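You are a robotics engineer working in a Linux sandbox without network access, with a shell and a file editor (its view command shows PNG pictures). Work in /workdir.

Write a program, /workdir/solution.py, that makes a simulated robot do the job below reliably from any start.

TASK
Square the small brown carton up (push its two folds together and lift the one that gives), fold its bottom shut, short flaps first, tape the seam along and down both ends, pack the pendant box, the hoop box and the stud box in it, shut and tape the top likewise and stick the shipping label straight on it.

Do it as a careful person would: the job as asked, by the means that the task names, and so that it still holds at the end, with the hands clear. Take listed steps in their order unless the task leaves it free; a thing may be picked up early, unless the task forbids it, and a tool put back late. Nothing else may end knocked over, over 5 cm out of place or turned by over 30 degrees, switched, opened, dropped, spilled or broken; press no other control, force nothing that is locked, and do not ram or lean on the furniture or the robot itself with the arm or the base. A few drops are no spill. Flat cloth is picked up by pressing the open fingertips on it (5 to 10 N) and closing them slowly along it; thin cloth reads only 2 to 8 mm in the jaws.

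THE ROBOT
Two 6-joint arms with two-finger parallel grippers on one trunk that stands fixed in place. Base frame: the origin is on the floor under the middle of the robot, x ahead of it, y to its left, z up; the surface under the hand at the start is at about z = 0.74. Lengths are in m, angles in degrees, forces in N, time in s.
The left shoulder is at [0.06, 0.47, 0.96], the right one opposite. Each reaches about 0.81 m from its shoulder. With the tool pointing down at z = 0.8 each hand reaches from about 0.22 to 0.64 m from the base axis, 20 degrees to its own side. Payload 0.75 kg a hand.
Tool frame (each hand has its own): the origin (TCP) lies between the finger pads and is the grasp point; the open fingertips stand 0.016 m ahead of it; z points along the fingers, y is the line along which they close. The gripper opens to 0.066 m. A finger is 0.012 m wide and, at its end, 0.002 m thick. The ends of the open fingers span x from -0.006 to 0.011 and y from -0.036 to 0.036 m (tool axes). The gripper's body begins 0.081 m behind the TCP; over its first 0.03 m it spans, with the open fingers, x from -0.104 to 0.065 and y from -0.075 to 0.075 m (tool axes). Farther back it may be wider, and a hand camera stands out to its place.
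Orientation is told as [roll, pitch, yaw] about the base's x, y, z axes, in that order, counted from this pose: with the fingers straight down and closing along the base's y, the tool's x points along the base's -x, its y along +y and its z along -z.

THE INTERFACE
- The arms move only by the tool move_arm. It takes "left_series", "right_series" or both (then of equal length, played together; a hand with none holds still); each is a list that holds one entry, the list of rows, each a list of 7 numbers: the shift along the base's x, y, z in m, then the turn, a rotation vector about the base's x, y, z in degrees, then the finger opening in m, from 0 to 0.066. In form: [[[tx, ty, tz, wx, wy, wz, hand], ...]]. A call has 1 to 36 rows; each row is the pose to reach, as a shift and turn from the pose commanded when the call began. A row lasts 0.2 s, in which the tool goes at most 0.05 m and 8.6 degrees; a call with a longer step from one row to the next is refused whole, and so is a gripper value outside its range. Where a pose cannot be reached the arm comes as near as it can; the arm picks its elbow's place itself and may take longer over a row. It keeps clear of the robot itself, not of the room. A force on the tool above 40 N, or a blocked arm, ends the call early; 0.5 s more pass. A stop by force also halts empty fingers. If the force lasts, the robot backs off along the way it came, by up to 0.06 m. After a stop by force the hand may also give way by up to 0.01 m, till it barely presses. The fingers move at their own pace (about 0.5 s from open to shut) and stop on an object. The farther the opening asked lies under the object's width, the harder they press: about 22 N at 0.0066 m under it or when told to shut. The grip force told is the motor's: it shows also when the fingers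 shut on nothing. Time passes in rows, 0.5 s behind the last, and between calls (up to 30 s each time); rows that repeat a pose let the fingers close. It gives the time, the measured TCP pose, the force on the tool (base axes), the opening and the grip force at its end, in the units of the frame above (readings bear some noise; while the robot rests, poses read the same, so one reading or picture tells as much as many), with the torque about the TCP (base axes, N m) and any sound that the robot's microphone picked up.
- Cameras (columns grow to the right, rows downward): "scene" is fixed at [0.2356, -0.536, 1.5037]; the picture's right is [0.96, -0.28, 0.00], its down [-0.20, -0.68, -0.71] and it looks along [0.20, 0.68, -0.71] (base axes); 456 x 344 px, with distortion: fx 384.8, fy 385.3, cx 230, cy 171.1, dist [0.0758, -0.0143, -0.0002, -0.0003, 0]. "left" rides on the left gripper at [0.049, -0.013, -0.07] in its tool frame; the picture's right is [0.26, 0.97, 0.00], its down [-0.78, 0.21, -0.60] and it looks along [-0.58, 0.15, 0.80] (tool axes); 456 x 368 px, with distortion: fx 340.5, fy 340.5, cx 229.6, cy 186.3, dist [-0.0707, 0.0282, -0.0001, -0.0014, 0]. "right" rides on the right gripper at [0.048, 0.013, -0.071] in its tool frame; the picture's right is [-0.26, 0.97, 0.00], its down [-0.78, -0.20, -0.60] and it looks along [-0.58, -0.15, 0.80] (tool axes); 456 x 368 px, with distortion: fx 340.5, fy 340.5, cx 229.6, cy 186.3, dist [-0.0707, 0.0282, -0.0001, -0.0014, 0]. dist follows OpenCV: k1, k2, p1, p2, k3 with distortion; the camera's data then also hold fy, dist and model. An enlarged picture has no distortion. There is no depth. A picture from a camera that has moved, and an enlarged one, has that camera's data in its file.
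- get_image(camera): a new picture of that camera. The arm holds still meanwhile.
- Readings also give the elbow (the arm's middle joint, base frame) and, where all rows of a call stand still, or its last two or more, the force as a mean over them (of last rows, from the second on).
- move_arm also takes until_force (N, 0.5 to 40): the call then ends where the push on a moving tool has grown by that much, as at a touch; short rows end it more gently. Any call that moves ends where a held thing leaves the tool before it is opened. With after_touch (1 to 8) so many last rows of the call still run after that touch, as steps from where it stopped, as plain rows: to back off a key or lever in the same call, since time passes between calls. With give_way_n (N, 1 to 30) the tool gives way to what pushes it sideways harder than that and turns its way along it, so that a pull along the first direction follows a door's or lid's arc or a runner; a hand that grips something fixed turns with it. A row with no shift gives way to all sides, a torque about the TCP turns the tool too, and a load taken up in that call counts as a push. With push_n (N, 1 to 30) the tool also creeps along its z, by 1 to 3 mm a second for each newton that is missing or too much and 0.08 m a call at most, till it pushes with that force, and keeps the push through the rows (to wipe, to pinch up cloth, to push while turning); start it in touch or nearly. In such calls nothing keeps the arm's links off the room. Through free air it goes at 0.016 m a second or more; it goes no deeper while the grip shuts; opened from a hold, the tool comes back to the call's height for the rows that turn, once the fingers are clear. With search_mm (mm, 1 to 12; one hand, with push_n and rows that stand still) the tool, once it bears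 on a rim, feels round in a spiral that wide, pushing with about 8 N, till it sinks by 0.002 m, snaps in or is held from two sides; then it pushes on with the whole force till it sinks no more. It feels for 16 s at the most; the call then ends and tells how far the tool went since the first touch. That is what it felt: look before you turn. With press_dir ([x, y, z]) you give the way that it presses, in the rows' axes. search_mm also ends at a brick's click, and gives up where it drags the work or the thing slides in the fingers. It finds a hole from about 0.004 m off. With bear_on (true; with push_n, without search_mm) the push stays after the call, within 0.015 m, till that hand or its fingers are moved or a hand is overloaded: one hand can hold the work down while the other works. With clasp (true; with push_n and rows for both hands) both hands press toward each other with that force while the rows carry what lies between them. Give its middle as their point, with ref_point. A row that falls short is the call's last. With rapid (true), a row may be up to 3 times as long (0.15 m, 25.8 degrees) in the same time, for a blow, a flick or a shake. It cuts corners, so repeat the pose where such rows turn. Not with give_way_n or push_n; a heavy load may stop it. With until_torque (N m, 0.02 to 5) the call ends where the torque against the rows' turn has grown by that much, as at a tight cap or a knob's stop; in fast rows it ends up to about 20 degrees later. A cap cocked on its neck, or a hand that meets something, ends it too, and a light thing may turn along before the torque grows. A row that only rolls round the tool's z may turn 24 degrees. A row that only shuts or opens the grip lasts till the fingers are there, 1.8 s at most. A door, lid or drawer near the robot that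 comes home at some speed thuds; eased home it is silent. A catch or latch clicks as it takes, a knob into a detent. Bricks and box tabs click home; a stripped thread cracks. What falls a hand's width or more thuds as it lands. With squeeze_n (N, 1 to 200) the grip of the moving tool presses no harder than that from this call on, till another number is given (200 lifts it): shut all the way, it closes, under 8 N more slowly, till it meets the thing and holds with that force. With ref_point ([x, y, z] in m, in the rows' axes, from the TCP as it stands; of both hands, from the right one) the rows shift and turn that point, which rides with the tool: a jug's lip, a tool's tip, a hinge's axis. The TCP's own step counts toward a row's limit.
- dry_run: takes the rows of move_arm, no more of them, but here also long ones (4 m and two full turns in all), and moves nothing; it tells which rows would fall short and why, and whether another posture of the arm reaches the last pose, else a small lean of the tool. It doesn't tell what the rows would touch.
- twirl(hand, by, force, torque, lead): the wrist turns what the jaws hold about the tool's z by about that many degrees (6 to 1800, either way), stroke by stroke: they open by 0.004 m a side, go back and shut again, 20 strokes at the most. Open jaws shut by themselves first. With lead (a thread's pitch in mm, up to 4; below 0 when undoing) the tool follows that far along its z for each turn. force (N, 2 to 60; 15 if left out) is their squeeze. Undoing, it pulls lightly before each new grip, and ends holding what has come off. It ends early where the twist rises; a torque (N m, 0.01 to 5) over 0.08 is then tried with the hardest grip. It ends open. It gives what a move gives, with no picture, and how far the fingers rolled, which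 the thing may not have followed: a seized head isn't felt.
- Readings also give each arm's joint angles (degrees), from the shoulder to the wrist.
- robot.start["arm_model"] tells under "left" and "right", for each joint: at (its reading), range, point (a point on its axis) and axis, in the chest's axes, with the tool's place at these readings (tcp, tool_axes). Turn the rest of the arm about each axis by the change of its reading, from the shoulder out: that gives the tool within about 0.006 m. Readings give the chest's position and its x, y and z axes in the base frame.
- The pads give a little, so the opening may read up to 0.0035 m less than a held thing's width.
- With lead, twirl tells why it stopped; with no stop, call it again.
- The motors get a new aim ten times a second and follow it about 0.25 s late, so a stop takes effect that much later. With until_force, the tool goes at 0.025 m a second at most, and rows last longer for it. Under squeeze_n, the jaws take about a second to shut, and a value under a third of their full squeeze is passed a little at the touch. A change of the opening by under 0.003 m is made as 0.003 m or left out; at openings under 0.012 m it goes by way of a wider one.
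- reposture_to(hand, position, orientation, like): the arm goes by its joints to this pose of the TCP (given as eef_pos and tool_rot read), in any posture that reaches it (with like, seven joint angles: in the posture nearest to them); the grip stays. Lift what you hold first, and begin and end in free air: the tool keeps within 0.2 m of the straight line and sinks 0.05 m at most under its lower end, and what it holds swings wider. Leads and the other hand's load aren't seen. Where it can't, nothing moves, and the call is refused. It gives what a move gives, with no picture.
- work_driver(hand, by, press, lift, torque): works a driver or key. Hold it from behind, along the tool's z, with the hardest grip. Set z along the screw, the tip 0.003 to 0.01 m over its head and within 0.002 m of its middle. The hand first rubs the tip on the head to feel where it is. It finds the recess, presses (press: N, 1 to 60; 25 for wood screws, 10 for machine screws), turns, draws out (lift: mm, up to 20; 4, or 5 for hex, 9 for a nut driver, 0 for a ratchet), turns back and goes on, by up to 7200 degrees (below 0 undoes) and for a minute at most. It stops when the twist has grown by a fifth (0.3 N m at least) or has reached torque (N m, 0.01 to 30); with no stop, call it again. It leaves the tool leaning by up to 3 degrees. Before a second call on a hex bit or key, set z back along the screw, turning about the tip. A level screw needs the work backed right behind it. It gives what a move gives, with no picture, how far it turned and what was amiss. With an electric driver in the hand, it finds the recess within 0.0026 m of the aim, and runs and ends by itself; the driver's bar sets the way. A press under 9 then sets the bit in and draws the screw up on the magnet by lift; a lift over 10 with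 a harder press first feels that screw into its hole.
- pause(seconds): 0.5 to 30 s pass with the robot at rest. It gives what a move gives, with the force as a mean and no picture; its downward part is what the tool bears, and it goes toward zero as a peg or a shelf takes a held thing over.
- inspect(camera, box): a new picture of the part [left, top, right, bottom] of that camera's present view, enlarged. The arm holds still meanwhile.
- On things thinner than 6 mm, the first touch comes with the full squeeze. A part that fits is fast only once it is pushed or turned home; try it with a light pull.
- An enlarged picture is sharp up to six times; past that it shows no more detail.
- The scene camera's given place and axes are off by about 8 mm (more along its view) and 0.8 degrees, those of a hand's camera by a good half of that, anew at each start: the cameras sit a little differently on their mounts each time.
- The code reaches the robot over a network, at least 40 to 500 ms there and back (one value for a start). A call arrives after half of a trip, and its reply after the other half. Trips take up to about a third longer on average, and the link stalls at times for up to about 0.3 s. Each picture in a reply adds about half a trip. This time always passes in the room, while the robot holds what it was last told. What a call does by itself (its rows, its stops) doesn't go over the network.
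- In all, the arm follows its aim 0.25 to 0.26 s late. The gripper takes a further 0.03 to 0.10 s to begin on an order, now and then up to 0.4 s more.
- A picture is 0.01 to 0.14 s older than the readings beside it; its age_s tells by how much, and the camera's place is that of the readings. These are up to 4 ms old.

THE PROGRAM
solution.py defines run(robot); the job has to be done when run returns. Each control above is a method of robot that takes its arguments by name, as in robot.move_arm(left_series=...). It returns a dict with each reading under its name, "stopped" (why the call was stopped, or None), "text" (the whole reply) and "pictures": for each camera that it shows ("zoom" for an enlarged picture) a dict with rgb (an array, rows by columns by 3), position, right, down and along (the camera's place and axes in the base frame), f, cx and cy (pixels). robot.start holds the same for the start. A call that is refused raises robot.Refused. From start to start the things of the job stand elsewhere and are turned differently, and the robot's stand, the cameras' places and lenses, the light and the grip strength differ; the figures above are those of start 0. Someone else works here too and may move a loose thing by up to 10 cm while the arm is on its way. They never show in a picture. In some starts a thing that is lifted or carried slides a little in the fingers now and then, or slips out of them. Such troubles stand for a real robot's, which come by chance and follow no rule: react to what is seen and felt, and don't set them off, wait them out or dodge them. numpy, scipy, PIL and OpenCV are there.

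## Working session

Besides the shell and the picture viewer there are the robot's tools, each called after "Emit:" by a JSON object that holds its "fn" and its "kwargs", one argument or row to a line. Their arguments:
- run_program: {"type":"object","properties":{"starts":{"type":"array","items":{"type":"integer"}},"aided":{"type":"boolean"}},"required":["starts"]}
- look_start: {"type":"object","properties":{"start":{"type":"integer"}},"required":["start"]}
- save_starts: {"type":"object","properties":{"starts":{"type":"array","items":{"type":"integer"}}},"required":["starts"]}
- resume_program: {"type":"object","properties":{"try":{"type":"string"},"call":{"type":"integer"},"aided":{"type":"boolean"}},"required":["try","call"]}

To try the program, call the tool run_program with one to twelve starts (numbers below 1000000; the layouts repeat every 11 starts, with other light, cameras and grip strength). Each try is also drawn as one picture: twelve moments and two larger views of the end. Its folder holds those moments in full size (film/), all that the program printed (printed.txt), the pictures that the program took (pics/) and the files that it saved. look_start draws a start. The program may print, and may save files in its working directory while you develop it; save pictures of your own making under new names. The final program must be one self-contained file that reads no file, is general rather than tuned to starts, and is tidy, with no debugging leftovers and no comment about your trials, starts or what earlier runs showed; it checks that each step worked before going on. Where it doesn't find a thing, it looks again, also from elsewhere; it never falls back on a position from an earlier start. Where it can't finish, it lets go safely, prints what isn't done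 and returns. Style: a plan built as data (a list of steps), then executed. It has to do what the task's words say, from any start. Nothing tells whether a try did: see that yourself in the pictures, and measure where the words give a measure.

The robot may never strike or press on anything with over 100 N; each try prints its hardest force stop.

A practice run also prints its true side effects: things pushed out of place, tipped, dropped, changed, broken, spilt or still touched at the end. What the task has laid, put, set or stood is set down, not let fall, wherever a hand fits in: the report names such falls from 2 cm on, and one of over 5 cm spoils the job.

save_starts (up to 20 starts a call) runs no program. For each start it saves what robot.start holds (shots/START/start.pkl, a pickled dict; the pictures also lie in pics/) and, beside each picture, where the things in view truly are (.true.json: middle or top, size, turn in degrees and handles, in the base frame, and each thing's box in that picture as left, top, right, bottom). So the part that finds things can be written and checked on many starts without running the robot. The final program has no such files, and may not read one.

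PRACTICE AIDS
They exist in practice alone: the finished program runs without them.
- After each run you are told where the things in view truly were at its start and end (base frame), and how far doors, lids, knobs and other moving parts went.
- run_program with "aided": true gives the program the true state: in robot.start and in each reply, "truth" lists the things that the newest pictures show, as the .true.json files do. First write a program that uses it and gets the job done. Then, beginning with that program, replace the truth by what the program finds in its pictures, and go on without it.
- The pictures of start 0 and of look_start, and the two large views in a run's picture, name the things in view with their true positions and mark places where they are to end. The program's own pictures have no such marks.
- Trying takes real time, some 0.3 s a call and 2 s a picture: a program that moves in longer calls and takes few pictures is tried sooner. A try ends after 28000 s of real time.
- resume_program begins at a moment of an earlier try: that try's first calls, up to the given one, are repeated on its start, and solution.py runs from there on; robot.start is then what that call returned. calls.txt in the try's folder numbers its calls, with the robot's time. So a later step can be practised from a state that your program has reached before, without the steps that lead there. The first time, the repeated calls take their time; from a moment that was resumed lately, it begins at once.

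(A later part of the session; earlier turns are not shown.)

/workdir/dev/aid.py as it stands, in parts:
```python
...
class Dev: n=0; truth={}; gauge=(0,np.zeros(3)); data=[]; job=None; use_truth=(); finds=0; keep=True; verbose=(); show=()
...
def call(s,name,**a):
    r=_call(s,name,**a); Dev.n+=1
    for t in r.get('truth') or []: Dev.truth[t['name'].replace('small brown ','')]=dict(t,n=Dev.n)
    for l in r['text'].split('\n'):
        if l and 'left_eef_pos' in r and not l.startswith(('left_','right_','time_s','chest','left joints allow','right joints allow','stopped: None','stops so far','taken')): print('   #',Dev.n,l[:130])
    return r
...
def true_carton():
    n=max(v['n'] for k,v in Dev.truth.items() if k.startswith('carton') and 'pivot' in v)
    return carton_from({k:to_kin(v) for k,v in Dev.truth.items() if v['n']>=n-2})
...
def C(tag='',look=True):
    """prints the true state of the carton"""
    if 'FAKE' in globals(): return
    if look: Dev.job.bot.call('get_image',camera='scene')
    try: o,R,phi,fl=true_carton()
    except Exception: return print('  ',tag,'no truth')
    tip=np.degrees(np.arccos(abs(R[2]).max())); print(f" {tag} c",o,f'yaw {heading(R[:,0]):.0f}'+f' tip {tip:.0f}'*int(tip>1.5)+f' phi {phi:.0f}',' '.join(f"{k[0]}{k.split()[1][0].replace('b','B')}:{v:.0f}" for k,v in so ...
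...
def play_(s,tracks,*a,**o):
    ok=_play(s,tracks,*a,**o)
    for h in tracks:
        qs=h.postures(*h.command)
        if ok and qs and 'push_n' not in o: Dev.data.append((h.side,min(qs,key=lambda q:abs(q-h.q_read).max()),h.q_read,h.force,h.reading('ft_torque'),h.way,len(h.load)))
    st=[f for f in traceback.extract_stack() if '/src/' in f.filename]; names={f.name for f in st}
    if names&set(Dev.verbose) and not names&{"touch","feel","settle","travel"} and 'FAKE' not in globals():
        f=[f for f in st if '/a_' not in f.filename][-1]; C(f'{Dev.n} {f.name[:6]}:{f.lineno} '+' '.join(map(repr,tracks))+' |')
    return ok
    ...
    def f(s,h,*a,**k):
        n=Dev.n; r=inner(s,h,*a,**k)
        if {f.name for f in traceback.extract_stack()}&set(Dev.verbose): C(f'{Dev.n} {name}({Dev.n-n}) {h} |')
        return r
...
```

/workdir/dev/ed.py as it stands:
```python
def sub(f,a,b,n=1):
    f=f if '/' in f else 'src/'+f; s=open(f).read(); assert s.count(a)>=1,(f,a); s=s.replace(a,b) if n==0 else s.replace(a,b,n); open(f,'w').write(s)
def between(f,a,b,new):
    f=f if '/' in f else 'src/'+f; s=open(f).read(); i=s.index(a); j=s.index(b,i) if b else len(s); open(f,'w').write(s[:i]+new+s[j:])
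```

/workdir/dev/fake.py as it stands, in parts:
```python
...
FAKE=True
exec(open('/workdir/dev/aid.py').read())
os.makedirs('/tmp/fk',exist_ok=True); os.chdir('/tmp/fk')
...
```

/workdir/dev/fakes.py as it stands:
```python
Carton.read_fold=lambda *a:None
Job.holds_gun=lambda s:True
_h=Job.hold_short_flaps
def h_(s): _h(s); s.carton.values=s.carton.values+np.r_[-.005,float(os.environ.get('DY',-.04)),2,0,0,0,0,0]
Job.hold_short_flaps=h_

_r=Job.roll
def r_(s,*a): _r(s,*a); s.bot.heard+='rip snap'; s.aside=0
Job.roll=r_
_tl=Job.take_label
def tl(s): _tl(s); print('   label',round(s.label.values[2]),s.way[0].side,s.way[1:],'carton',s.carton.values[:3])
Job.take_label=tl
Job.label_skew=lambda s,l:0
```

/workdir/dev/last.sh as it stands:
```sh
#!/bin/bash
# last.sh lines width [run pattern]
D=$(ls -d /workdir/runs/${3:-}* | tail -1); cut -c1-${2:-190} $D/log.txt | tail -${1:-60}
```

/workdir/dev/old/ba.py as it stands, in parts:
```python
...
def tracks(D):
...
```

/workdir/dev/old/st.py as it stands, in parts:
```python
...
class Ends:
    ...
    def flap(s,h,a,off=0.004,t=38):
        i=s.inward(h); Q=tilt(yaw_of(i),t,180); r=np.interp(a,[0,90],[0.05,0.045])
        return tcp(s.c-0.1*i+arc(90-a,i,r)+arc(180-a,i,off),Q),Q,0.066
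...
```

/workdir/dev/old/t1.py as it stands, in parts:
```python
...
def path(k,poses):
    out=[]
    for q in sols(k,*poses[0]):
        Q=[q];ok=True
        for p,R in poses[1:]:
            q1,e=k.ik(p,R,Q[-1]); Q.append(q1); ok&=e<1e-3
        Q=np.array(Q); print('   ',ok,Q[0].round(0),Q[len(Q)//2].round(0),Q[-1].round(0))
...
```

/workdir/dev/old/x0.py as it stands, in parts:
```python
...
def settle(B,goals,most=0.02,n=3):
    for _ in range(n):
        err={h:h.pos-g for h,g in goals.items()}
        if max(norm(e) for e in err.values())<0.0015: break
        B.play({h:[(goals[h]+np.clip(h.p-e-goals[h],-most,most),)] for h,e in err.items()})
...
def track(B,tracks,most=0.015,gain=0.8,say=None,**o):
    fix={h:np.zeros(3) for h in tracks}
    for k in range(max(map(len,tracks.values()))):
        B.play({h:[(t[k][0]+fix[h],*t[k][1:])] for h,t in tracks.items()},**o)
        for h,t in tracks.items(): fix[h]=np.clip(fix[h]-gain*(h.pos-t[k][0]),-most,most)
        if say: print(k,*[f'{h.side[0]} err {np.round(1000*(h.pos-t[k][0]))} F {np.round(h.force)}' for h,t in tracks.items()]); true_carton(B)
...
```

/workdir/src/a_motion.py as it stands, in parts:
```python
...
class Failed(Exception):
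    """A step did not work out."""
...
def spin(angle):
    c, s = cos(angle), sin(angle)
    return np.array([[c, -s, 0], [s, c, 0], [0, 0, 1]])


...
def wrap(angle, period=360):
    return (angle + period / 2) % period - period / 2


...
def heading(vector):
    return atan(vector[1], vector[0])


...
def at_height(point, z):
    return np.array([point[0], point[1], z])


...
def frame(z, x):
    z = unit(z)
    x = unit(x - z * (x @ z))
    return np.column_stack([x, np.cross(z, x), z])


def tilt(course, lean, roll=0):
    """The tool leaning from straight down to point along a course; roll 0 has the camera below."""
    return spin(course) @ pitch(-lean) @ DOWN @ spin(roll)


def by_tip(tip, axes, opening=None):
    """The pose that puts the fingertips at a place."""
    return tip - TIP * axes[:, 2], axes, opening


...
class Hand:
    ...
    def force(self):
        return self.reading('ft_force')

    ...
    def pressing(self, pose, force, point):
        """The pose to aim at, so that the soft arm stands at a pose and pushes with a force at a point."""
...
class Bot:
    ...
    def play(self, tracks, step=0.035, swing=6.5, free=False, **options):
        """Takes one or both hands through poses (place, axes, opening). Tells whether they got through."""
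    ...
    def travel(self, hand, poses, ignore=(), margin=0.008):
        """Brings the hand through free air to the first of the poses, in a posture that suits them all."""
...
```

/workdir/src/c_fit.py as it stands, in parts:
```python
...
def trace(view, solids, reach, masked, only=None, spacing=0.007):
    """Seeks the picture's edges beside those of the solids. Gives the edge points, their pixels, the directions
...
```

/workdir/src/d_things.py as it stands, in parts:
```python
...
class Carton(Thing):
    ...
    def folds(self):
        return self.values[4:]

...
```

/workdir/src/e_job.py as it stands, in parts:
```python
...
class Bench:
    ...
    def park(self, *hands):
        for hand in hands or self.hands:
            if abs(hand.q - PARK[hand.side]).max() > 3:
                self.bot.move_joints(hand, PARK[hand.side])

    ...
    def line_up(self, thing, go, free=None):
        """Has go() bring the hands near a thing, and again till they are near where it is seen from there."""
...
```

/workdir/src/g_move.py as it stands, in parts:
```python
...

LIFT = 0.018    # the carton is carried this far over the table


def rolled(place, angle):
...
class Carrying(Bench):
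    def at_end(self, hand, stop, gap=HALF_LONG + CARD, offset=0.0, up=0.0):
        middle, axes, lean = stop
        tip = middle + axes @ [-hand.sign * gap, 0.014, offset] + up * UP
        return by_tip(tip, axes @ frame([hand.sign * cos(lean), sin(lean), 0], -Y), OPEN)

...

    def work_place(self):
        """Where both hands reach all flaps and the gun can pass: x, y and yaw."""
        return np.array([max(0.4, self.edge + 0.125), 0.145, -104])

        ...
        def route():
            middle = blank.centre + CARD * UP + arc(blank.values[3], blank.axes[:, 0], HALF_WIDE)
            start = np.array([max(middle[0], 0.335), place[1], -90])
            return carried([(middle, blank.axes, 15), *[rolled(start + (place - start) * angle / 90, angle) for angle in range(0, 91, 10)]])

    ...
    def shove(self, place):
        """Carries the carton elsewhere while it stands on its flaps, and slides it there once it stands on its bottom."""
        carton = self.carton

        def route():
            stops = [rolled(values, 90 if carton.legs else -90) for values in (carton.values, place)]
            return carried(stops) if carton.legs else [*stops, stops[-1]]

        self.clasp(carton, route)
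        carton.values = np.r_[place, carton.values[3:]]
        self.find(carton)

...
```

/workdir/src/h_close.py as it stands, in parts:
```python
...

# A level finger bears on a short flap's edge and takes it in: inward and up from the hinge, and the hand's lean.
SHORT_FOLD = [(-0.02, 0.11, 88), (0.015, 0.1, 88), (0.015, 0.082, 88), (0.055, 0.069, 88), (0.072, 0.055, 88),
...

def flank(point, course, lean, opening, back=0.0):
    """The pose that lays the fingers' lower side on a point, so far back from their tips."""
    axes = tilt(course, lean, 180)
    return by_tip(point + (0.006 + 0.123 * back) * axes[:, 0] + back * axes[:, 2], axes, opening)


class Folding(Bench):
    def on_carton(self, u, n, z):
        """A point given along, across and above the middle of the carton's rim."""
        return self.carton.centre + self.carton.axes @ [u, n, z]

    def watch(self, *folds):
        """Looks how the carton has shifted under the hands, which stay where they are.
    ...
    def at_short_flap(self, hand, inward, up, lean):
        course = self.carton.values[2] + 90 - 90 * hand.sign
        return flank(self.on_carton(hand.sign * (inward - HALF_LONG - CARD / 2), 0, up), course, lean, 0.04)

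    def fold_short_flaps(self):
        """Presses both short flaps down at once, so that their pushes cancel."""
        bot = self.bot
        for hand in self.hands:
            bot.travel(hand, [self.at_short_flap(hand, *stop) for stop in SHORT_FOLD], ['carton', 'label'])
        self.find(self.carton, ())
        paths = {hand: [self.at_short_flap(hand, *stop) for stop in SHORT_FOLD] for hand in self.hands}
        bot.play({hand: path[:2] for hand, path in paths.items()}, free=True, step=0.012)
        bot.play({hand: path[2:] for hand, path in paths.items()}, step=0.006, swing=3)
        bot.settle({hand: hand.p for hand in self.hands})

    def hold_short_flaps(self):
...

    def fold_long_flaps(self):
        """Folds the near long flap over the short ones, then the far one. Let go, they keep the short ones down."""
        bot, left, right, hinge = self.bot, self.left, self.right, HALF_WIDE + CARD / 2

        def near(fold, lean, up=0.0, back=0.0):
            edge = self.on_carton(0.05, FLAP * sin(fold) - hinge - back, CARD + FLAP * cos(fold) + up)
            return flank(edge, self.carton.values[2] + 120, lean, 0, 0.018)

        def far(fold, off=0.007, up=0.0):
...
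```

Emit:
{"fn": "resume_program", "kwargs": {
  "try": "099_start28",
  "call": 233,
  "aided": true
}}

```text
start 28: the program ran to its end; ended at 421 s after 27 calls; force stops 0; side effects: none; picture: runs/101_start28/film.png
truly, at the start (base frame, m): small brown carton middle [0.503, 0.249, 0.742], turned -84.0 degrees; pendant box middle [0.326, -0.148, 0.757], turned -89.0 degrees; small brown carton inside top [0.464, 0.245, 0.818], turned -84.0 degrees; hoop box middle [0.521, -0.03, 0.757], turned 5.0 degrees; stud box middle [0.41, -0.189, 0.757], turned -104.0 degrees; shipping label middle [0.622, -0.084, 0.815], turned -106.0 degrees; small brown carton left bottom flap middle [0.421, 0.266, 0.748], turned to 0.0 degrees (shut 90.0, open 0.0); small brown carton front bottom flap middle [0.42, 0.24, 0.742], turned to 0.0 degrees (shut 90.0, open 0.0); small brown carton back bottom flap middle [0.434, 0.091, 0.751], turned to 0.0 degrees (shut 90.0, open 0.0); small brown carton left wall middle [0.501, 0.274, 0.748], turned to 2.0 degrees (shut 90.0, open 0.0); small brown carton right bottom flap middle [0.441, 0.067, 0.744], turned to -0.0 degrees (shut 90.0, open 0.0); small brown carton back wall middle [0.518, 0.099, 0.751], turned to 178.0 degrees (shut 90.0, open 0.0); small brown carton left top flap middle [0.58, 0.281, 0.748], turned to 0.0 degrees (shut 90.0, open 0.0); small brown carton front top flap middle [0.587, 0.257, 0.742], turned to 0.0 degrees (shut 90.0, open 0.0); small brown carton back top flap middle [0.601, 0.107, 0.751], turned to 0.0 degrees (shut 90.0, open 0.0); black fan pendant middle [0.555, -0.315, 0.77], turned -90.0 degrees
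truly, at the end (base frame, m): small brown carton middle [0.32, 0.17, 0.861], turned -105.0 degrees; small brown carton inside top [0.394, 0.15, 0.901], turned -105.0 degrees; hoop box middle [0.321, -0.375, 0.757], turned 91.0 degrees; shipping label middle [0.622, -0.084, 0.815], turned -106.0 degrees; small brown carton right wall middle [0.366, 0.05, 0.861], turned to 88.9 degrees (shut 90.0, open 0.0); small brown carton left wall middle [0.421, 0.247, 0.861], turned to 88.9 degrees (shut 90.0, open 0.0); small brown carton right bottom flap middle [0.366, 0.05, 0.941], turned to 0.0 degrees (shut 90.0, open 0.0); small brown carton left bottom flap middle [0.421, 0.247, 0.941], turned to 0.0 degrees (shut 90.0, open 0.0); small brown carton right top flap middle [0.366, 0.05, 0.782], turned to 0.3 degrees (shut 90.0, open 0.0); small brown carton left top flap middle [0.421, 0.247, 0.782], turned to 0.0 degrees (shut 90.0, open 0.0); small brown carton back wall middle [0.467, 0.127, 0.861], turned to 91.1 degrees (shut 90.0, open 0.0); small brown carton back bottom flap middle [0.467, 0.127, 0.945], turned to 0.0 degrees (shut 90.0, open 0.0); small brown carton back top flap middle [0.467, 0.127, 0.778], turned to -0.1 degrees (shut 90.0, open 0.0); small brown carton front bottom flap middle [0.32, 0.17, 0.945], turned to 0.3 degrees (shut 90.0, open 0.0); small brown carton front top flap middle [0.32, 0.17, 0.778], turned to 1.2 degrees (shut 90.0, open 0.0); red tape gun middle [0.454, 0.504, 0.769], turned 10.0 degrees
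truly, parts that move: small brown carton left bottom flap turns from 90 (shut) to 0 (open) degrees: 0 at the start, 0 to 0 on the way, 0 at the end; small brown carton front bottom flap turns from 90 (shut) to 0 (open) degrees: 0 at the start, 0 to 0.3 on the way, 0.3 at the end; small brown carton back bottom flap turns from 90 (shut) to 0 (open) degrees: 0 at the start, 0 to 0 on the way, 0 at the end; small brown carton left wall turns from 90 (shut) to 0 (open) degrees: 2 at the start, 2 to 135 on the way, 88.9 at the end; small brown carton right bottom flap turns from 90 (shut) to 0 (open) degrees: -0 at the start, -0 to -0 on the way, 0 at the end; small brown carton back wall turns from 90 (shut) to 0 (open) degrees: 178 at the start, 45 to 178 on the way, 91.1 at the end; small brown carton left top flap turns from 90 (shut) to 0 (open) degrees: 0 at the start, 0 to 0 on the way, 0 at the end; small brown carton front top flap turns from 90 (shut) to 0 (open) degrees: 0 at the start, 0 to 1.2 on the way, 1.2 at the end
```

```bash
cd /workdir && dev/last.sh 30 230
```

```text
resumed 099_start28/mark_04_38 0.12
  f24 carton s q0.71 [0.361 0.084] [-87, 79] err [0, -1, 0, 0] 0s
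 245 both:32 l [0.364 0.229 0.838] lag [ 1  0 -1] F [-3  0  5] w 0.0655 r [ 0.38  -0.09   0.841] lag [ 1 -1  1] F [-3 -3  5] w 0.0660 | c [0.361 0.071 0.817] yaw -87 phi 79 
 247 both:32 l [0.363 0.211 0.834] lag [-1  0 -6] F [-3  2 -4] w 0.0655 r [ 0.378 -0.072  0.839] lag [ 0  0 -1] F [-4 -4  5] w 0.0660 | c [0.361 0.071 0.817] yaw -87 phi 79 
 249 both:32 l [0.379 0.194 0.839] lag [13 16 -1] F [-4 14 -3] w 0.0655 r [ 0.392 -0.051  0.84 ] lag [ 15 -12   1] F [ -6 -15   8] w 0.0660 | c [0.376 0.073 0.819] yaw -87 phi 90 
 251 both:32 l [0.45  0.259 0.874] lag [-1  0  4] F [-6  8  3] w 0.0655 r [0.387 0.021 0.864] lag [-4  1 -6] F [ -5 -11   4] w 0.0660 | c [0.4   0.137 0.857] yaw -102 tip 21 phi 92 
 253 both:32 l [0.453 0.258 0.858] lag [ 2 -1  6] F [-4  9  5] w 0.0655 r [0.387 0.021 0.849] lag [-5  1 -3] F [ -6 -13   7] w 0.0660 | c [0.401 0.146 0.865] yaw -107 tip 2 phi 93 
 255 both:32 l [0.446 0.262 0.856] lag [-10 -18   5] F [-7 -1  2] w 0.0655 r [0.368 0.01  0.847] lag [-19  11  -5] F [ 6  6 -7] w 0.0660 | c [0.393 0.144 0.861] yaw -106 phi 89 
 257 both:32 l [0.463 0.305 0.882] lag [0 1 0] F [ 0 -1 -4] w 0.0655 r [ 0.38  -0.024  0.881] lag [ 0  0 -1] F [ 5  6 -7] w 0.0660 | c [0.393 0.144 0.861] yaw -106 phi 89 
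  f25 carton s q0.64 [0.393 0.144] [-105, 89, -2, 0, -1, -1] err [0, -1, 1, 0, -2, 0, -1, -1] 0s
== 5 ('stand_up',) done: call 260 t 421 rss 129
```

```bash
cd /workdir && python3 - <<'E'
exec(open('dev/ed.py').read())
between('g_move.py','    def at_end(','    def work_place','''    def at_end(self, hand, stop, gap=HALF_LONG + CARD, offset=0.0, up=0.0, opening=OPEN):
        middle, axes, lean = stop
        tip = middle + axes @ [-hand.sign * gap, 0.014, offset] + up * UP
        return by_tip(tip, axes @ frame([hand.sign * cos(lean), sin(lean), 0], -Y), opening)

    def clasp(self, thing, route, offset=0.0, opening=0.012):
        """Clasps the carton by its ends between the fingertips of both hands, and takes it along a route.
        With the left hand spread and the right one nearly shut, all fingertips bear."""
        def pose(hand, stop, gap, up=0.0, force=0.0):
            at = self.at_end(hand, stop, gap, offset, up, OPEN if hand is self.left else opening)
            return hand.pressing(at, force * hand.sign * stop[1][:, 0], at[0])

        def both(stops, gap, up=0.0, force=0.0, **options):
            self.bot.play({hand: [pose(hand, stop, gap, up, force) for stop in stops] for hand in self.hands}, **options)

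        def go():
            stops = route()
            for hand in self.hands:
                self.bot.travel(hand, [pose(hand, stops[0], wall + 0.06, 0.04), *[pose(hand, stop, wall) for stop in stops]],
                                [thing.name, 'label', 'tape gun'], 0.002)
            return stops

        wall = HALF_LONG + CARD
        first, *stops = self.line_up(thing, go)
        both([first], wall + 0.04, free=True)
        both([first], wall + 0.022, free=True, step=0.01)
        both([first], wall, step=0.008)
        both([first], wall, force=SQUEEZE, step=0.008)
        both(stops[:-1], wall, force=SQUEEZE, step=0.015, swing=5)
        both(stops[-1:], wall, force=SQUEEZE, step=0.004)
        both(stops[-1:], wall, step=0.008)
        both(stops[-1:], wall + 0.02, step=0.008, free=True)
        both(stops[-1:], wall + 0.05, 0.03, step=0.012, free=True)

''')
sub('g_move.py','LIFT = 0.018    # the carton is carried this far over the table\n','LIFT = 0.018    # the carton is carried this far over the table\nSQUEEZE = 11    # and clasped with this force\n')
sub('g_move.py','        self.clasp(carton, route)\n','        self.clasp(carton, route, opening=0.012 if carton.legs else OPEN)\n')
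sub('dev/aid.py',"""C(f'{Dev.n} {f.name[:6]}:{f.lineno} '+' '.join(map(repr,tracks))+' |')""","""C(f'{Dev.n} {f.name[:6]}:{f.lineno} '+' '.join(map(Dev.tell,tracks))+' |')""")
sub('dev/aid.py',"show=()","show=(); tell=repr")
E
cat > dev/x.py <<'E'
UNTIL=5
Dev.verbose=('clasp',)
E
```

```text
(no output)
```

Emit:
{"fn": "resume_program", "kwargs": {
  "try": "099_start28",
  "call": 233,
  "aided": true
}}

```text
start 28: the program ran to its end; ended at 426 s after 32 calls; force stops 0; side effects: none; picture: runs/102_start28/film.png
truly, at the start (base frame, m): small brown carton middle [0.503, 0.249, 0.742], turned -84.0 degrees; pendant box middle [0.326, -0.148, 0.757], turned -89.0 degrees; small brown carton inside top [0.464, 0.245, 0.818], turned -84.0 degrees; hoop box middle [0.521, -0.03, 0.757], turned 5.0 degrees; stud box middle [0.41, -0.189, 0.757], turned -104.0 degrees; shipping label middle [0.622, -0.084, 0.815], turned -106.0 degrees; small brown carton left bottom flap middle [0.421, 0.266, 0.748], turned to 0.0 degrees (shut 90.0, open 0.0); small brown carton front bottom flap middle [0.42, 0.24, 0.742], turned to 0.0 degrees (shut 90.0, open 0.0); small brown carton back bottom flap middle [0.434, 0.091, 0.751], turned to 0.0 degrees (shut 90.0, open 0.0); small brown carton left wall middle [0.501, 0.274, 0.748], turned to 2.0 degrees (shut 90.0, open 0.0); small brown carton right bottom flap middle [0.441, 0.067, 0.744], turned to -0.0 degrees (shut 90.0, open 0.0); small brown carton back wall middle [0.518, 0.099, 0.751], turned to 178.0 degrees (shut 90.0, open 0.0); small brown carton left top flap middle [0.58, 0.281, 0.748], turned to 0.0 degrees (shut 90.0, open 0.0); small brown carton front top flap middle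 [0.587, 0.257, 0.742], turned to 0.0 degrees (shut 90.0, open 0.0); small brown carton back top flap middle [0.601, 0.107, 0.751], turned to 0.0 degrees (shut 90.0, open 0.0); black fan pendant middle [0.555, -0.315, 0.77], turned -90.0 degrees
truly, at the end (base frame, m): small brown carton middle [0.325, 0.169, 0.861], turned -107.0 degrees; shipping label middle [0.622, -0.084, 0.815], turned -106.0 degrees; small brown carton left wall middle [0.429, 0.248, 0.861], turned to 92.8 degrees (shut 90.0, open 0.0); small brown carton right wall middle [0.371, 0.053, 0.861], turned to 92.8 degrees (shut 90.0, open 0.0); small brown carton left bottom flap middle [0.429, 0.248, 0.941], turned to 0.0 degrees (shut 90.0, open 0.0); small brown carton right bottom flap middle [0.371, 0.053, 0.941], turned to 0.0 degrees (shut 90.0, open 0.0); small brown carton left top flap middle [0.429, 0.248, 0.782], turned to 0.0 degrees (shut 90.0, open 0.0); small brown carton right top flap middle [0.371, 0.053, 0.782], turned to 0.3 degrees (shut 90.0, open 0.0); small brown carton back wall middle [0.475, 0.132, 0.861], turned to 87.2 degrees (shut 90.0, open 0.0); small brown carton back bottom flap middle [0.475, 0.132, 0.945], turned to 0.0 degrees (shut 90.0, open 0.0); small brown carton front bottom flap middle [0.326, 0.169, 0.945], turned to 0.5 degrees (shut 90.0, open 0.0); small brown carton back top flap middle [0.474, 0.132, 0.778], turned to 0.2 degrees (shut 90.0, open 0.0); small brown carton front top flap middle [0.325, 0.169, 0.778], turned to -0.1 degrees (shut 90.0, open 0.0); red tape gun middle [0.454, 0.504, 0.769], turned 10.0 degrees; label feeder middle [0.659, -0.095, 0.777], turned -106.0 degrees; leaflet middle [0.812, 0.247, 0.873], turned -88.0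 degrees
truly, parts that move: small brown carton left bottom flap turns from 90 (shut) to 0 (open) degrees: 0 at the start, 0 to 0 on the way, 0 at the end; small brown carton front bottom flap turns from 90 (shut) to 0 (open) degrees: 0 at the start, 0 to 0.5 on the way, 0.5 at the end; small brown carton back bottom flap turns from 90 (shut) to 0 (open) degrees: 0 at the start, 0 to 0 on the way, 0 at the end; small brown carton left wall turns from 90 (shut) to 0 (open) degrees: 2 at the start, 2 to 97.4 on the way, 92.8 at the end; small brown carton right bottom flap turns from 90 (shut) to 0 (open) degrees: -0 at the start, -0 to -0 on the way, 0 at the end; small brown carton back wall turns from 90 (shut) to 0 (open) degrees: 178 at the start, 82.6 to 178 on the way, 87.2 at the end; small brown carton left top flap turns from 90 (shut) to 0 (open) degrees: 0 at the start, 0 to 0 on the way, 0 at the end; small brown carton front top flap turns from 90 (shut) to 0 (open) degrees: 0 at the start, -0.1 to 0.3 on the way, -0.1 at the end
```

```bash
cd /workdir && dev/last.sh 12 230; cat > dev/x.py <<'E'
UNTIL=8
Dev.verbose=('hold_short_flaps',)
def tell(h):
    K=Dev.job.carton; o,R,phi,fl=true_carton(); tip=h.pos+TIP*h.rot[:,2]
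    return f"{h.side[0]} tip{np.round(1000*(tip-at_height(o,K.level))@K.axes).astype(int)} lag{np.round(1000*h.lag@K.axes).astype(int)} F{np.round(h.force@K.axes).astype(int)}"
def tell_(h): Dev.job.bot.call('get_image',camera='scene'); return tell(h)
Dev.tell=tell_
_go=Bot.go
def go(s,h,*poses,**o):
    if len(poses)>2:
        for p in poses: _go(s,h,p,**o)
    else: _go(s,h,*poses,**o)
Bot.go=go
E
```

```text
  f24 carton s q0.72 [0.361 0.084] [-87, 79] err [0, -1, 0, 0] 0s
 246 both:35 l [0.365 0.23  0.839] lag [ 1  0 -1] F [-2  1  4] w 0.0655 r [ 0.38 -0.09  0.84] lag [ 0 -1  1] F [-4 -3  6] w 0.0118 | c [0.361 0.071 0.817] yaw -87 phi 79 
 248 both:35 l [0.363 0.211 0.835] lag [-1  0 -5] F [-2  2 -2] w 0.0655 r [ 0.379 -0.071  0.839] lag [0 0 0] F [-4 -4  5] w 0.0118 | c [0.361 0.071 0.817] yaw -87 phi 79 
 250 both:35 l [0.368 0.194 0.837] lag [ 3  5 -2] F [-3  6 -4] w 0.0655 r [ 0.384 -0.054  0.841] lag [ 7 -5  1] F [-4 -7  6] w 0.0120 | c [0.367 0.071 0.818] yaw -86 phi 86 
 252 both:35 l [0.368 0.193 0.841] lag [20 22  0] F [-2 20 -8] w 0.0655 r [ 0.382 -0.052  0.841] lag [ 35 -25  -1] F [  2 -18  -5] w 0.0118 | c [0.367 0.071 0.821] yaw -86 phi 91 
 254 both:35 l [0.453 0.259 0.875] lag [23 37  3] F [-1 15  3] w 0.0655 r [0.378 0.026 0.863] lag [  4 -14 -15] F [-12 -22   3] w 0.0115 | c [0.396 0.148 0.878] yaw -111 tip 3 phi 97 
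 256 both:35 l [0.454 0.26  0.858] lag [25 38  5] F [ 2 20  5] w 0.0655 r [0.382 0.026 0.852] lag [  8 -14  -8] F [-12 -22   8] w 0.0115 | c [0.399 0.149 0.864] yaw -110 tip 2 phi 97 
 258 both:35 l [0.452 0.259 0.856] lag [2 3 4] F [-2  1  1] w 0.0655 r [0.389 0.021 0.847] lag [-4 -2 -5] F [-1  0  2] w 0.0118 | c [0.4   0.146 0.861] yaw -107 phi 93 
 260 both:35 l [0.454 0.275 0.855] lag [-1  0  3] F [-8 -1  2] w 0.0655 r [0.385 0.003 0.847] lag [-3 -2 -5] F [ 5  5 -7] w 0.0118 | c [0.4   0.146 0.861] yaw -107 phi 93 
 262 both:35 l [0.463 0.305 0.882] lag [1 1 0] F [-1  0 -5] w 0.0655 r [ 0.38  -0.024  0.883] lag [-1  1  1] F [ 4  5 -4] w 0.0118 | c [0.4   0.146 0.861] yaw -107 phi 93 
  f25 carton s q0.68 [0.399 0.146] [-107, 92, -2, 1, 1, -2] err [-1, -1, 1, -1, -2, 1, 0, -2] 0s
== 5 ('stand_up',) done: call 265 t 426 rss 130
```

Emit:
{"fn": "resume_program", "kwargs": {
  "try": "099_start22",
  "call": 245,
  "aided": true
}}

```text
start 22: the program ran to its end; ended at 357 s after 38 calls; force stops 0; side effects: order carton left bottom is still touched; order carton right bottom is still touched; picture: runs/103_start22/film.png
truly, at the start (base frame, m): pendant box middle [0.341, -0.163, 0.757], turned 95.0 degrees; small brown carton inside top [0.482, 0.287, 0.818], turned -123.0 degrees; hoop box middle [0.337, -0.034, 0.757], turned -151.0 degrees; stud box middle [0.439, -0.151, 0.757], turned 72.0 degrees; shipping label middle [0.536, -0.062, 0.815], turned -85.0 degrees; small brown carton back bottom flap middle [0.364, 0.185, 0.751], turned to 0.0 degrees (shut 90.0, open 0.0); small brown carton back wall middle [0.434, 0.14, 0.751], turned to 178.0 degrees (shut 90.0, open 0.0); small brown carton front bottom flap middle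 [0.445, 0.311, 0.742], turned to 0.0 degrees (shut 90.0, open 0.0); small brown carton back top flap middle [0.505, 0.095, 0.751], turned to 0.0 degrees (shut 90.0, open 0.0); hook bar middle [0.547, -0.52, 0.748], turned -90.0 degrees; small brown carton left bottom flap middle [0.462, 0.33, 0.748], turned to 0.0 degrees (shut 90.0, open 0.0); small brown carton left wall middle [0.529, 0.287, 0.748], turned to 2.0 degrees (shut 90.0, open 0.0); small brown carton front top flap middle [0.586, 0.221, 0.742], turned to 0.0 degrees (shut 90.0, open 0.0); small brown carton left top flap middle [0.596, 0.244, 0.748], turned to 0.0 degrees (shut 90.0, open 0.0); rack foot middle [0.655, -0.52, 0.859], turned -90.0 degrees; label feeder middle [0.574, -0.058, 0.777], turned -85.0 degrees
truly, at the end (base frame, m): small brown carton middle [0.294, 0.103, 0.861], turned -102.0 degrees; pendant box middle [0.317, -0.598, 0.757], turned 91.0 degrees; small brown carton inside top [0.369, 0.087, 0.901], turned -102.0 degrees; hoop box middle [0.315, -0.38, 0.757], turned -90.0 degrees; stud box middle [0.316, -0.489, 0.757], turned 90.0 degrees; shipping label middle [0.536, -0.062, 0.815], turned -85.0 degrees; small brown carton back bottom flap middle [0.446, 0.076, 0.945], turned to -1.2 degrees (shut 90.0, open 0.0); small brown carton back wall middle [0.445, 0.076, 0.861], turned to 88.6 degrees (shut 90.0, open 0.0); small brown carton left bottom flap middle [0.383, 0.152, 0.9], turned to 95.4 degrees (shut 90.0, open 0.0); small brown carton right bottom flap middle [0.355, 0.025, 0.917], turned to 68.7 degrees (shut 90.0, open 0.0); small brown carton left wall middle [0.39, 0.189, 0.861], turned to 91.4 degrees (shut 90.0, open 0.0); small brown carton front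 bottom flap middle [0.293, 0.103, 0.945], turned to -1.4 degrees (shut 90.0, open 0.0); small brown carton right wall middle [0.349, -0.011, 0.861], turned to 91.4 degrees (shut 90.0, open 0.0); small brown carton left top flap middle [0.39, 0.189, 0.782], turned to 0.0 degrees (shut 90.0, open 0.0); small brown carton right top flap middle [0.349, -0.01, 0.782], turned to -0.0 degrees (shut 90.0, open 0.0); small brown carton front top flap middle [0.294, 0.103, 0.778], turned to 0.8 degrees (shut 90.0, open 0.0)
truly, parts that move: small brown carton back bottom flap turns from 90 (shut) to 0 (open) degrees: 0 at the start, -1.2 to 0 on the way, -1.2 at the end; small brown carton back wall turns from 90 (shut) to 0 (open) degrees: 178 at the start, 45 to 178 on the way, 88.6 at the end; small brown carton front bottom flap turns from 90 (shut) to 0 (open) degrees: 0 at the start, -1.4 to 0.1 on the way, -1.4 at the end; small brown carton back top flap turns from 90 (shut) to 0 (open) degrees: 0 at the start, -0.4 to 2.5 on the way, -0.4 at the end; small brown carton left bottom flap turns from 90 (shut) to 0 (open) degrees: 0 at the start, 0 to 100.3 on the way, 95.4 at the end; small brown carton left wall turns from 90 (shut) to 0 (open) degrees: 2 at the start, 2 to 135 on the way, 91.4 at the end; small brown carton front top flap turns from 90 (shut) to 0 (open) degrees: 0 at the start, 0 to 2.2 on the way, 0.8 at the end; small brown carton left top flap turns from 90 (shut) to 0 (open) degrees: 0 at the start, 0 to 0 on the way, 0 at the end
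```

```bash
cd /workdir && dev/last.sh 20 230
```

```text
resumed 099_start22/mark_07_33 0.00
 247 hold_s:55 l tip[-107    1   54] lag[ 1  0 -1] F[ 0 -2 -6] | c [0.382 0.107 0.861] yaw -103 phi 87 lB:52 rB:86
 250 hold_s:56 l tip[-137    1  113] lag[ 1  0 -3] F[ 1 -1 -5] | c [0.382 0.107 0.861] yaw -103 phi 87 lB:52 rB:86
  f22 carton slr q0.56 [0.382 0.107] [-103, 89, 50, 88, 0, -2] err [0, 0, 1, 1, -2, 2, 0, 0] 1s
 260 hold_s:60 l tip[-16  48  57] lag[-1  1  0] F[2 1 4] | c [0.382 0.107 0.861] yaw -103 phi 87 lB:52 rB:84
 263 hold_s:61 l tip[-17  50  45] lag[-2  2 -1] F[2 2 4] | c [0.382 0.107 0.861] yaw -103 phi 87 lB:52 rB:84
 266 hold_s:61 l tip[-13  49  35] lag[-4  1  0] F[-1 -1  3] | c [0.382 0.107 0.861] yaw -103 phi 87 lB:60 rB:84
 269 hold_s:61 l tip[-9 49 28] lag[-5  5  9] F[-2  1 11] | c [0.386 0.105 0.861] yaw -104 phi 87 lB:68 rB:84
 272 hold_s:61 l tip[-9 51 17] lag[-4 10 20] F[-1  2 17] | c [0.388 0.1   0.861] yaw -103 phi 88 lB:79 rB:91
 275 hold_s:62 r tip[84  3 55] lag[1 1 0] F[-8  4 -3] | c [0.375 0.088 0.861] yaw -102 phi 92 lB:95 rB:69
 278 hold_s:63 r tip[131   3  97] lag[1 0 1] F[-6  4 -3] | c [0.375 0.088 0.861] yaw -102 phi 91 lB:95 rB:69
  f23 carton sr q0.49 [0.375 0.087] [-102, 91, 95, 92, -1, -1] err [0, -1, 0, 0, 0, 23, 1, 1] 1s
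== 8 ('hold_short_flaps',) done: call 283 t 357 rss 152
```

```bash
cd /workdir && sed -i 's/^SQUEEZE = 11 /SQUEEZE = 9  /' src/g_move.py && cat > dev/trace.py <<'E'
def tell(h):
    K=Dev.job.carton; o,R,phi,fl=true_carton(); tip=h.pos+TIP*h.rot[:,2]; A=spin(K.values[2]+wrap(heading(R[:,0])-K.values[2],180))
    return f"{h.side[0]}{np.round(1000*(tip-at_height(o,K.level))@A).astype(int)} lag{np.round(1000*h.lag@K.axes).astype(int)} F{np.round(h.force@K.axes).astype(int)}".replace('  ',' ').replace('[ ','[')
def tell_(h): Dev.job.bot.call('get_image',camera='scene'); return tell(h)
Dev.tell=tell_
_C=C
def C(tag='',look=True): _C(tag,look and '|' not in tag)
_pl2=Bot.play
def pl2(s,tracks,*a,**o):
    n=max(map(len,tracks.values()))
    if n>1 and {f.name for f in traceback.extract_stack()}&set(Dev.verbose):
        for k in range(n): _pl2(s,{h:[t[min(k,len(t)-1)]] for h,t in tracks.items()},*a,**o)
    else: _pl2(s,tracks,*a,**o)
Bot.play=pl2
E
cat > dev/x.py <<'E'
UNTIL=7
Dev.verbose=('fold_short_flaps',)
exec(open('/workdir/dev/trace.py').read())
_f=Job.fold_short_flaps
def fold_short_flaps(s):
    _f(s); C('settled '+Dev.tell(s.left)+Dev.tell(s.right))
    s.bot.go(s.left, s.at_short_flap(s.left, 0.0475, 0.012, 63),s.at_short_flap(s.left, 0.045, 0.025, 66), s.at_short_flap(s.left, 0.0375, 0.038, 68),s.at_short_flap(s.left, 0.03, 0.05, 70), step=0.012)
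Job.fold_short_flaps=fold_short_flaps
E
```

```text
(no output)
```

Emit:
{"fn": "resume_program", "kwargs": {
  "try": "099_start22",
  "call": 230,
  "aided": true
}}

```text
start 22: the program ran to its end; ended at 342 s after 48 calls; force stops 0; side effects: order carton back bottom is still touched; order carton right bottom is still touched; picture: runs/104_start22/film.png
truly, at the start (base frame, m): pendant box middle [0.341, -0.163, 0.757], turned 95.0 degrees; small brown carton inside top [0.482, 0.287, 0.818], turned -123.0 degrees; hoop box middle [0.337, -0.034, 0.757], turned -151.0 degrees; stud box middle [0.439, -0.151, 0.757], turned 72.0 degrees; shipping label middle [0.536, -0.062, 0.815], turned -85.0 degrees; small brown carton back bottom flap middle [0.364, 0.185, 0.751], turned to 0.0 degrees (shut 90.0, open 0.0); small brown carton back wall middle [0.434, 0.14, 0.751], turned to 178.0 degrees (shut 90.0, open 0.0); small brown carton front bottom flap middle [0.445, 0.311, 0.742], turned to 0.0 degrees (shut 90.0, open 0.0); small brown carton back top flap middle [0.505, 0.095, 0.751], turned to 0.0 degrees (shut 90.0, open 0.0); hook bar middle [0.547, -0.52, 0.748], turned -90.0 degrees; small brown carton left bottom flap middle [0.462, 0.33, 0.748], turned to 0.0 degrees (shut 90.0, open 0.0); small brown carton left wall middle [0.529, 0.287, 0.748], turned to 2.0 degrees (shut 90.0, open 0.0); small brown carton front top flap middle [0.586, 0.221, 0.742], turned to 0.0 degrees (shut 90.0, open 0.0); small brown carton left top flap middle [0.596, 0.244, 0.748], turned to 0.0 degrees (shut 90.0, open 0.0); rack foot middle [0.655, -0.52, 0.859], turned -90.0 degrees; label feeder middle [0.574, -0.058, 0.777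], turned -85.0 degrees
truly, at the end (base frame, m): small brown carton middle [0.304, 0.131, 0.861], turned -104.0 degrees; pendant box middle [0.317, -0.598, 0.757], turned 91.0 degrees; small brown carton inside top [0.378, 0.112, 0.901], turned -104.0 degrees; hoop box middle [0.315, -0.38, 0.757], turned -90.0 degrees; stud box middle [0.316, -0.489, 0.757], turned 90.0 degrees; shipping label middle [0.536, -0.062, 0.815], turned -85.0 degrees; small brown carton right bottom flap middle [0.364, 0.047, 0.906], turned to 85.9 degrees (shut 90.0, open 0.0); small brown carton left bottom flap middle [0.394, 0.181, 0.928], turned to 49.0 degrees (shut 90.0, open 0.0); small brown carton back bottom flap middle [0.452, 0.088, 0.945], turned to -1.3 degrees (shut 90.0, open 0.0); small brown carton front bottom flap middle [0.303, 0.131, 0.945], turned to -0.5 degrees (shut 90.0, open 0.0); small brown carton right wall middle [0.354, 0.01, 0.861], turned to 87.4 degrees (shut 90.0, open 0.0); small brown carton back wall middle [0.451, 0.088, 0.861], turned to 92.6 degrees (shut 90.0, open 0.0); small brown carton left wall middle [0.402, 0.208, 0.861], turned to 87.4 degrees (shut 90.0, open 0.0); small brown carton right top flap middle [0.353, 0.01, 0.782], turned to -0.0 degrees (shut 90.0, open 0.0); small brown carton back top flap middle [0.451, 0.088, 0.778], turned to 1.1 degrees (shut 90.0, open 0.0); small brown carton front top flap middle [0.304, 0.13, 0.778], turned to 0.5 degrees (shut 90.0, open 0.0)
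truly, parts that move: small brown carton back bottom flap turns from 90 (shut) to 0 (open) degrees: 0 at the start, -1.3 to 0 on the way, -1.3 at the end; small brown carton back wall turns from 90 (shut) to 0 (open) degrees: 178 at the start, 45 to 178 on the way, 92.6 at the end; small brown carton front bottom flap turns from 90 (shut) to 0 (open) degrees: 0 at the start, -0.5 to 0.1 on the way, -0.5 at the end; small brown carton back top flap turns from 90 (shut) to 0 (open) degrees: 0 at the start, 0 to 1.1 on the way, 1.1 at the end; small brown carton left bottom flap turns from 90 (shut) to 0 (open) degrees: 0 at the start, 0 to 94.2 on the way, 49 at the end; small brown carton left wall turns from 90 (shut) to 0 (open) degrees: 2 at the start, 2 to 135 on the way, 87.4 at the end; small brown carton front top flap turns from 90 (shut) to 0 (open) degrees: 0 at the start, -1 to 2.2 on the way, 0.5 at the end; small brown carton left top flap turns from 90 (shut) to 0 (open) degrees: 0 at the start, 0 to 0 on the way, 0 at the end
```

```bash
cd /workdir && dev/last.sh 20 230
```

```text
resumed 099_start22/mark_06_31 0.03
  f21 carton slr q0.52 [0.393 0.143] [-105, 89, -1, 0, 1, 0] err [0, 0, 0, 0, -1, 0, 0, 0] 1s
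 241 fold_s:43 l[-121  -1 117] lag[1 -1 1] F[-2 8 -3] r[121 -2 116] lag[0 -1 0] F[-8 3 -3] | c [0.393 0.142 0.861] yaw -105 phi 88 
 244 fold_s:43 l[-88  0 106] lag[-1 0 0] F[0 1 2] r[87  4 107] lag[1 4 1] F[7 -3 2] | c [0.393 0.142 0.861] yaw -105 phi 88 
 247 fold_s:44 l[-87 -1 85] lag[0 0 -3] F[-1 3 3] r[87 -1 85] lag[1 -1 -3] F[0 1 4] | c [0.393 0.142 0.861] yaw -105 phi 88 
 250 fold_s:44 l[-51 -2 77] lag[-2 2 2] F[-2 2 8] r[45 2 78] lag[0 5 3] F[9 -2 4] | c [0.395 0.14  0.861] yaw -105 phi 88 lB:28 rB:25
 253 fold_s:44 l[-31 -3 63] lag[1 1 2] F[-1 1 7] r[28 2 68] lag[0 6 7] F[8 -1 6] | c [0.395 0.14  0.861] yaw -105 phi 88 lB:45 rB:40
 256 fold_s:44 l[-20 -3 50] lag[5 -1 6] F[2 5 2] r[19 2 57] lag[-2 4 13] F[6 -2 6] | c [0.394 0.14  0.861] yaw -105 phi 88 lB:56 rB:49
 259 fold_s:44 l[-22 -3 32] lag[10 -2 8] F[6 -3 2] r[24 1 51] lag[-4 1 26] F[-6 0 5] | c [0.393 0.141 0.861] yaw -105 phi 87 lB:69 rB:51
 262 fold_s:44 l[-79  6 14] lag[-2 4 6] F[-1 -2 1] r[11 1 11] lag[0 0 3] F[-10  1 -2] | c [0.383 0.111 0.861] yaw -104 phi 88 lB:67 rB:82
 265 fold_s:44 l[-79  6 13] lag[3 3 10] F[0 -3 4] r[12 1 9] lag[-3 0 6] F[-3 1 -4] | c [0.382 0.111 0.861] yaw -104 phi 88 lB:68 rB:82
 270 settle(3) {l [0.408 0.203 0.915] lag [ 3 -4 10] F [-3  2  5] w 0.0399: array([0.409, 0.204, 0.915]), r [0.378 0.082 0.914] lag [2 0 0] F [ 1  0 -1] w 0.0396: array([0.376, 0.082, 0.915])} | c [0.383 0.108 0.861] yaw -104 phi 
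 settled l[-84  2  3] lag[3 4 10] F[-1 -4 5]r[13 2 2] lag[-1 2 0] F[0 1 -1] c [0.383 0.108 0.861] yaw -104 phi 87 lB:92 rB:88
== 7 ('fold_short_flaps',) done: call 278 t 342 rss 151
```

```bash
cd /workdir && cp src/h_close.py dev/old/h_close_v1.py && python3 - <<'E'
exec(open('dev/ed.py').read())
between('h_close.py','# A level finger bears','def flank','''# Level fingers bear on a short flap's edge and take it along, then draw back onto its face:
# the tips' way inward and up from the hinge, and the hand's lean.
SHORT_FOLD = [(-0.02, 0.11, 88), (0.015, 0.1, 88), (0.015, 0.078, 88), (0.036, 0.072, 88), (0.054, 0.064, 88), (0.07, 0.051, 88),
              (0.081, 0.036, 86), (0.087, 0.021, 84), (0.08, 0.011, 80), (0.066, 0.002, 72), (0.05, -0.002, 60)]


''')
sub('h_close.py','''        bot.play({hand: path[2:] for hand, path in paths.items()}, step=0.006, swing=3)
        bot.settle({hand: hand.p for hand in self.hands})
''','''        for part in (slice(2, 8), slice(8, None)):
            bot.play({hand: path[part] for hand, path in paths.items()}, step=0.006, swing=3)
            bot.settle({hand: paths[hand][part][-1][0] for hand in self.hands})
''')
between('h_close.py','    def fold_long_flaps',None,'''    def on_long_flap(self, side, u, fold, radius, off):
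        """A point off the outer face of the near (-1) or the far (1) long flap."""
        inward = -side * self.carton.axes[:, 1]
        return self.on_carton(u, side * (HALF_WIDE + CARD / 2), CARD) + arc(90 - fold, inward, radius) + arc(180 - fold, inward, off)

    def fold_long_flaps(self):
        """Folds the near long flap over the short ones, then the far one. Let go, they keep the short ones down."""
        bot, left, right = self.bot, self.left, self.right

        def near(fold, off=0.002):
            return by_tip(self.on_long_flap(-1, 0.035, fold, 0.06, off + fold / 30000), tilt(self.carton.values[2] + 120, 62, 180), 0)

        def far(fold, off=0.007, up=0.0):
            n = self.carton.axes[:, 1]
            return by_tip(self.on_long_flap(1, -0.045, fold, np.interp(fold, [0, 40], [0.06, 0.055]), off) + up * UP, frame(0.55 * n - UP, -n), OPEN)

        bot.travel(right, [near(0, 0.04), *map(near, range(0, 91, 15))], ['carton'])
        bot.fly(right, near(0, 0.015), step=0.015)
        bot.track(right, [near(0, 0.01), near(15), near(32), near(48)], 0.008, step=0.006)
        self.watch(92, 92, (45, 0, 65), 0)
        if self.carton.folds[2] < 30:
            raise Failed('the near long flap is stuck')
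        bot.fly(left, (left.p + 0.105 * UP - 0.02 * self.carton.axes[:, 1],))
        bot.track(right, [near(62), near(78), near(92), near(92)], step=0.008)
        self.watch(92, 92, 88, 0)
        bot.fly(left, far(0, 0.04, 0.03))
        bot.fly(left, far(0, 0.04))
        bot.track(left, [far(0, 0.025), far(20, 0.012), far(40), far(60, 0.005), far(78, 0.003)], 0.008, step=0.008)
        bot.go(left, far(70), far(50), far(35), far(35, 0.01, 0.05), step=0.015)
        bot.go(right, near(70), near(50), near(40, 0.02), step=0.015)
        bot.fly(right, near(30, 0.06))
        self.park()
        self.watch(88, 88, (50, 20, 70), (36, 10, 70))
''')
E
cat > dev/x.py <<'E'
UNTIL=9
Dev.verbose=('fold_short_flaps','hold_short_flaps','fold_long_flaps')
exec(open('/workdir/dev/trace.py').read())
E
sed -i "s/^def C(tag='',look=True): .*/def C(tag='',look=True): _C(re.sub(r' \\\\{.*\\\\}','',tag),look and '|' not in tag)/" dev/trace.py; grep -n "^def C" dev/trace.py; echo 'UNTIL=9' > /tmp/x.py; cp dev/x.py /tmp/x0.py; cp /tmp/x.py dev/x.py; DY=0 python3 dev/fake.py 0 2; cp /tmp/x0.py dev/x.py
```

```text
7:def C(tag='',look=True): _C(re.sub(r' \{.*\}','',tag),look and '|' not in tag)
-- 0 edge 0.245 tip [ 0.487 -0.066] leaflet 0.62 display 0.49
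STOP ('lift_fold',) Failed('the left hand does not feel the table') g_erect.py:63 g_erect.py:49
   calls 109 rows 162 pics 38 10s
-- 2 edge 0.290 tip [ 0.578 -0.075] leaflet 0.62 display 0.53
STOP ('lift_fold',) Failed('the left hand does not feel the table') g_erect.py:63 g_erect.py:49
   calls 120 rows 182 pics 40 10s
```

Emit:
{"fn": "resume_program", "kwargs": {
  "try": "099_start22",
  "call": 230,
  "aided": true
}}

```text
start 22: the program ran to its end; ended at 380 s after 98 calls; force stops 0; side effects: order carton left bottom is still touched; order carton right bottom is still touched; order carton front bottom is still touched; picture: runs/105_start22/film.png
truly, at the start (base frame, m): pendant box middle [0.341, -0.163, 0.757], turned 95.0 degrees; small brown carton inside top [0.482, 0.287, 0.818], turned -123.0 degrees; hoop box middle [0.337, -0.034, 0.757], turned -151.0 degrees; stud box middle [0.439, -0.151, 0.757], turned 72.0 degrees; shipping label middle [0.536, -0.062, 0.815], turned -85.0 degrees; small brown carton back bottom flap middle [0.364, 0.185, 0.751], turned to 0.0 degrees (shut 90.0, open 0.0); small brown carton back wall middle [0.434, 0.14, 0.751], turned to 178.0 degrees (shut 90.0, open 0.0); small brown carton front bottom flap middle [0.445, 0.311, 0.742], turned to 0.0 degrees (shut 90.0, open 0.0); small brown carton back top flap middle [0.505, 0.095, 0.751], turned to 0.0 degrees (shut 90.0, open 0.0); hook bar middle [0.547, -0.52, 0.748], turned -90.0 degrees; small brown carton left bottom flap middle [0.462, 0.33, 0.748], turned to 0.0 degrees (shut 90.0, open 0.0); small brown carton left wall middle [0.529, 0.287, 0.748], turned to 2.0 degrees (shut 90.0, open 0.0); small brown carton front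 top flap middle [0.586, 0.221, 0.742], turned to 0.0 degrees (shut 90.0, open 0.0); small brown carton left top flap middle [0.596, 0.244, 0.748], turned to 0.0 degrees (shut 90.0, open 0.0); rack foot middle [0.655, -0.52, 0.859], turned -90.0 degrees; label feeder middle [0.574, -0.058, 0.777], turned -85.0 degrees
truly, at the end (base frame, m): small brown carton middle [0.334, 0.147, 0.862], turned -95.0 degrees; pendant box middle [0.317, -0.598, 0.757], turned 91.0 degrees; small brown carton inside top [0.411, 0.14, 0.901], turned -95.0 degrees; hoop box middle [0.315, -0.38, 0.757], turned -90.0 degrees; stud box middle [0.316, -0.489, 0.757], turned 90.0 degrees; shipping label middle [0.536, -0.062, 0.815], turned -85.0 degrees; small brown carton front bottom flap middle [0.342, 0.146, 0.945], turned to 10.8 degrees (shut 90.0, open 0.0); small brown carton back bottom flap middle [0.487, 0.126, 0.945], turned to 0.0 degrees (shut 90.0, open 0.0); small brown carton left bottom flap middle [0.415, 0.2, 0.9], turned to 95.1 degrees (shut 90.0, open 0.0); small brown carton right bottom flap middle [0.406, 0.073, 0.901], turned to 94.4 degrees (shut 90.0, open 0.0); small brown carton back wall middle [0.486, 0.126, 0.861], turned to 92.6 degrees (shut 90.0, open 0.0); small brown carton left wall middle [0.42, 0.238, 0.862], turned to 87.4 degrees (shut 90.0, open 0.0); small brown carton right wall middle [0.401, 0.035, 0.862], turned to 87.4 degrees (shut 90.0, open 0.0); small brown carton back top flap middle [0.484, 0.126, 0.778], turned to 2.8 degrees (shut 90.0, open 0.0); small brown carton left top flap middle [0.42, 0.238, 0.782], turned to 0.0 degrees (shut 90.0, open 0.0); small brown carton front top flap middle [0.334, 0.147, 0.778], turned to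 0.6 degrees (shut 90.0, open 0.0)
truly, parts that move: small brown carton back bottom flap turns from 90 (shut) to 0 (open) degrees: 0 at the start, 0 to 0 on the way, 0 at the end; small brown carton back wall turns from 90 (shut) to 0 (open) degrees: 178 at the start, 91.5 to 178 on the way, 92.6 at the end; small brown carton front bottom flap turns from 90 (shut) to 0 (open) degrees: 0 at the start, 0 to 11.3 on the way, 10.8 at the end; small brown carton back top flap turns from 90 (shut) to 0 (open) degrees: 0 at the start, 0 to 2.8 on the way, 2.8 at the end; small brown carton left bottom flap turns from 90 (shut) to 0 (open) degrees: 0 at the start, 0 to 95.6 on the way, 95.1 at the end; small brown carton left wall turns from 90 (shut) to 0 (open) degrees: 2 at the start, 2 to 88.5 on the way, 87.4 at the end; small brown carton front top flap turns from 90 (shut) to 0 (open) degrees: 0 at the start, -1.4 to 0.9 on the way, 0.6 at the end; small brown carton left top flap turns from 90 (shut) to 0 (open) degrees: 0 at the start, 0 to 0 on the way, 0 at the end
STOP ('fold_long_flaps',) Failed('the near long flap is stuck') h_close.py:89
```

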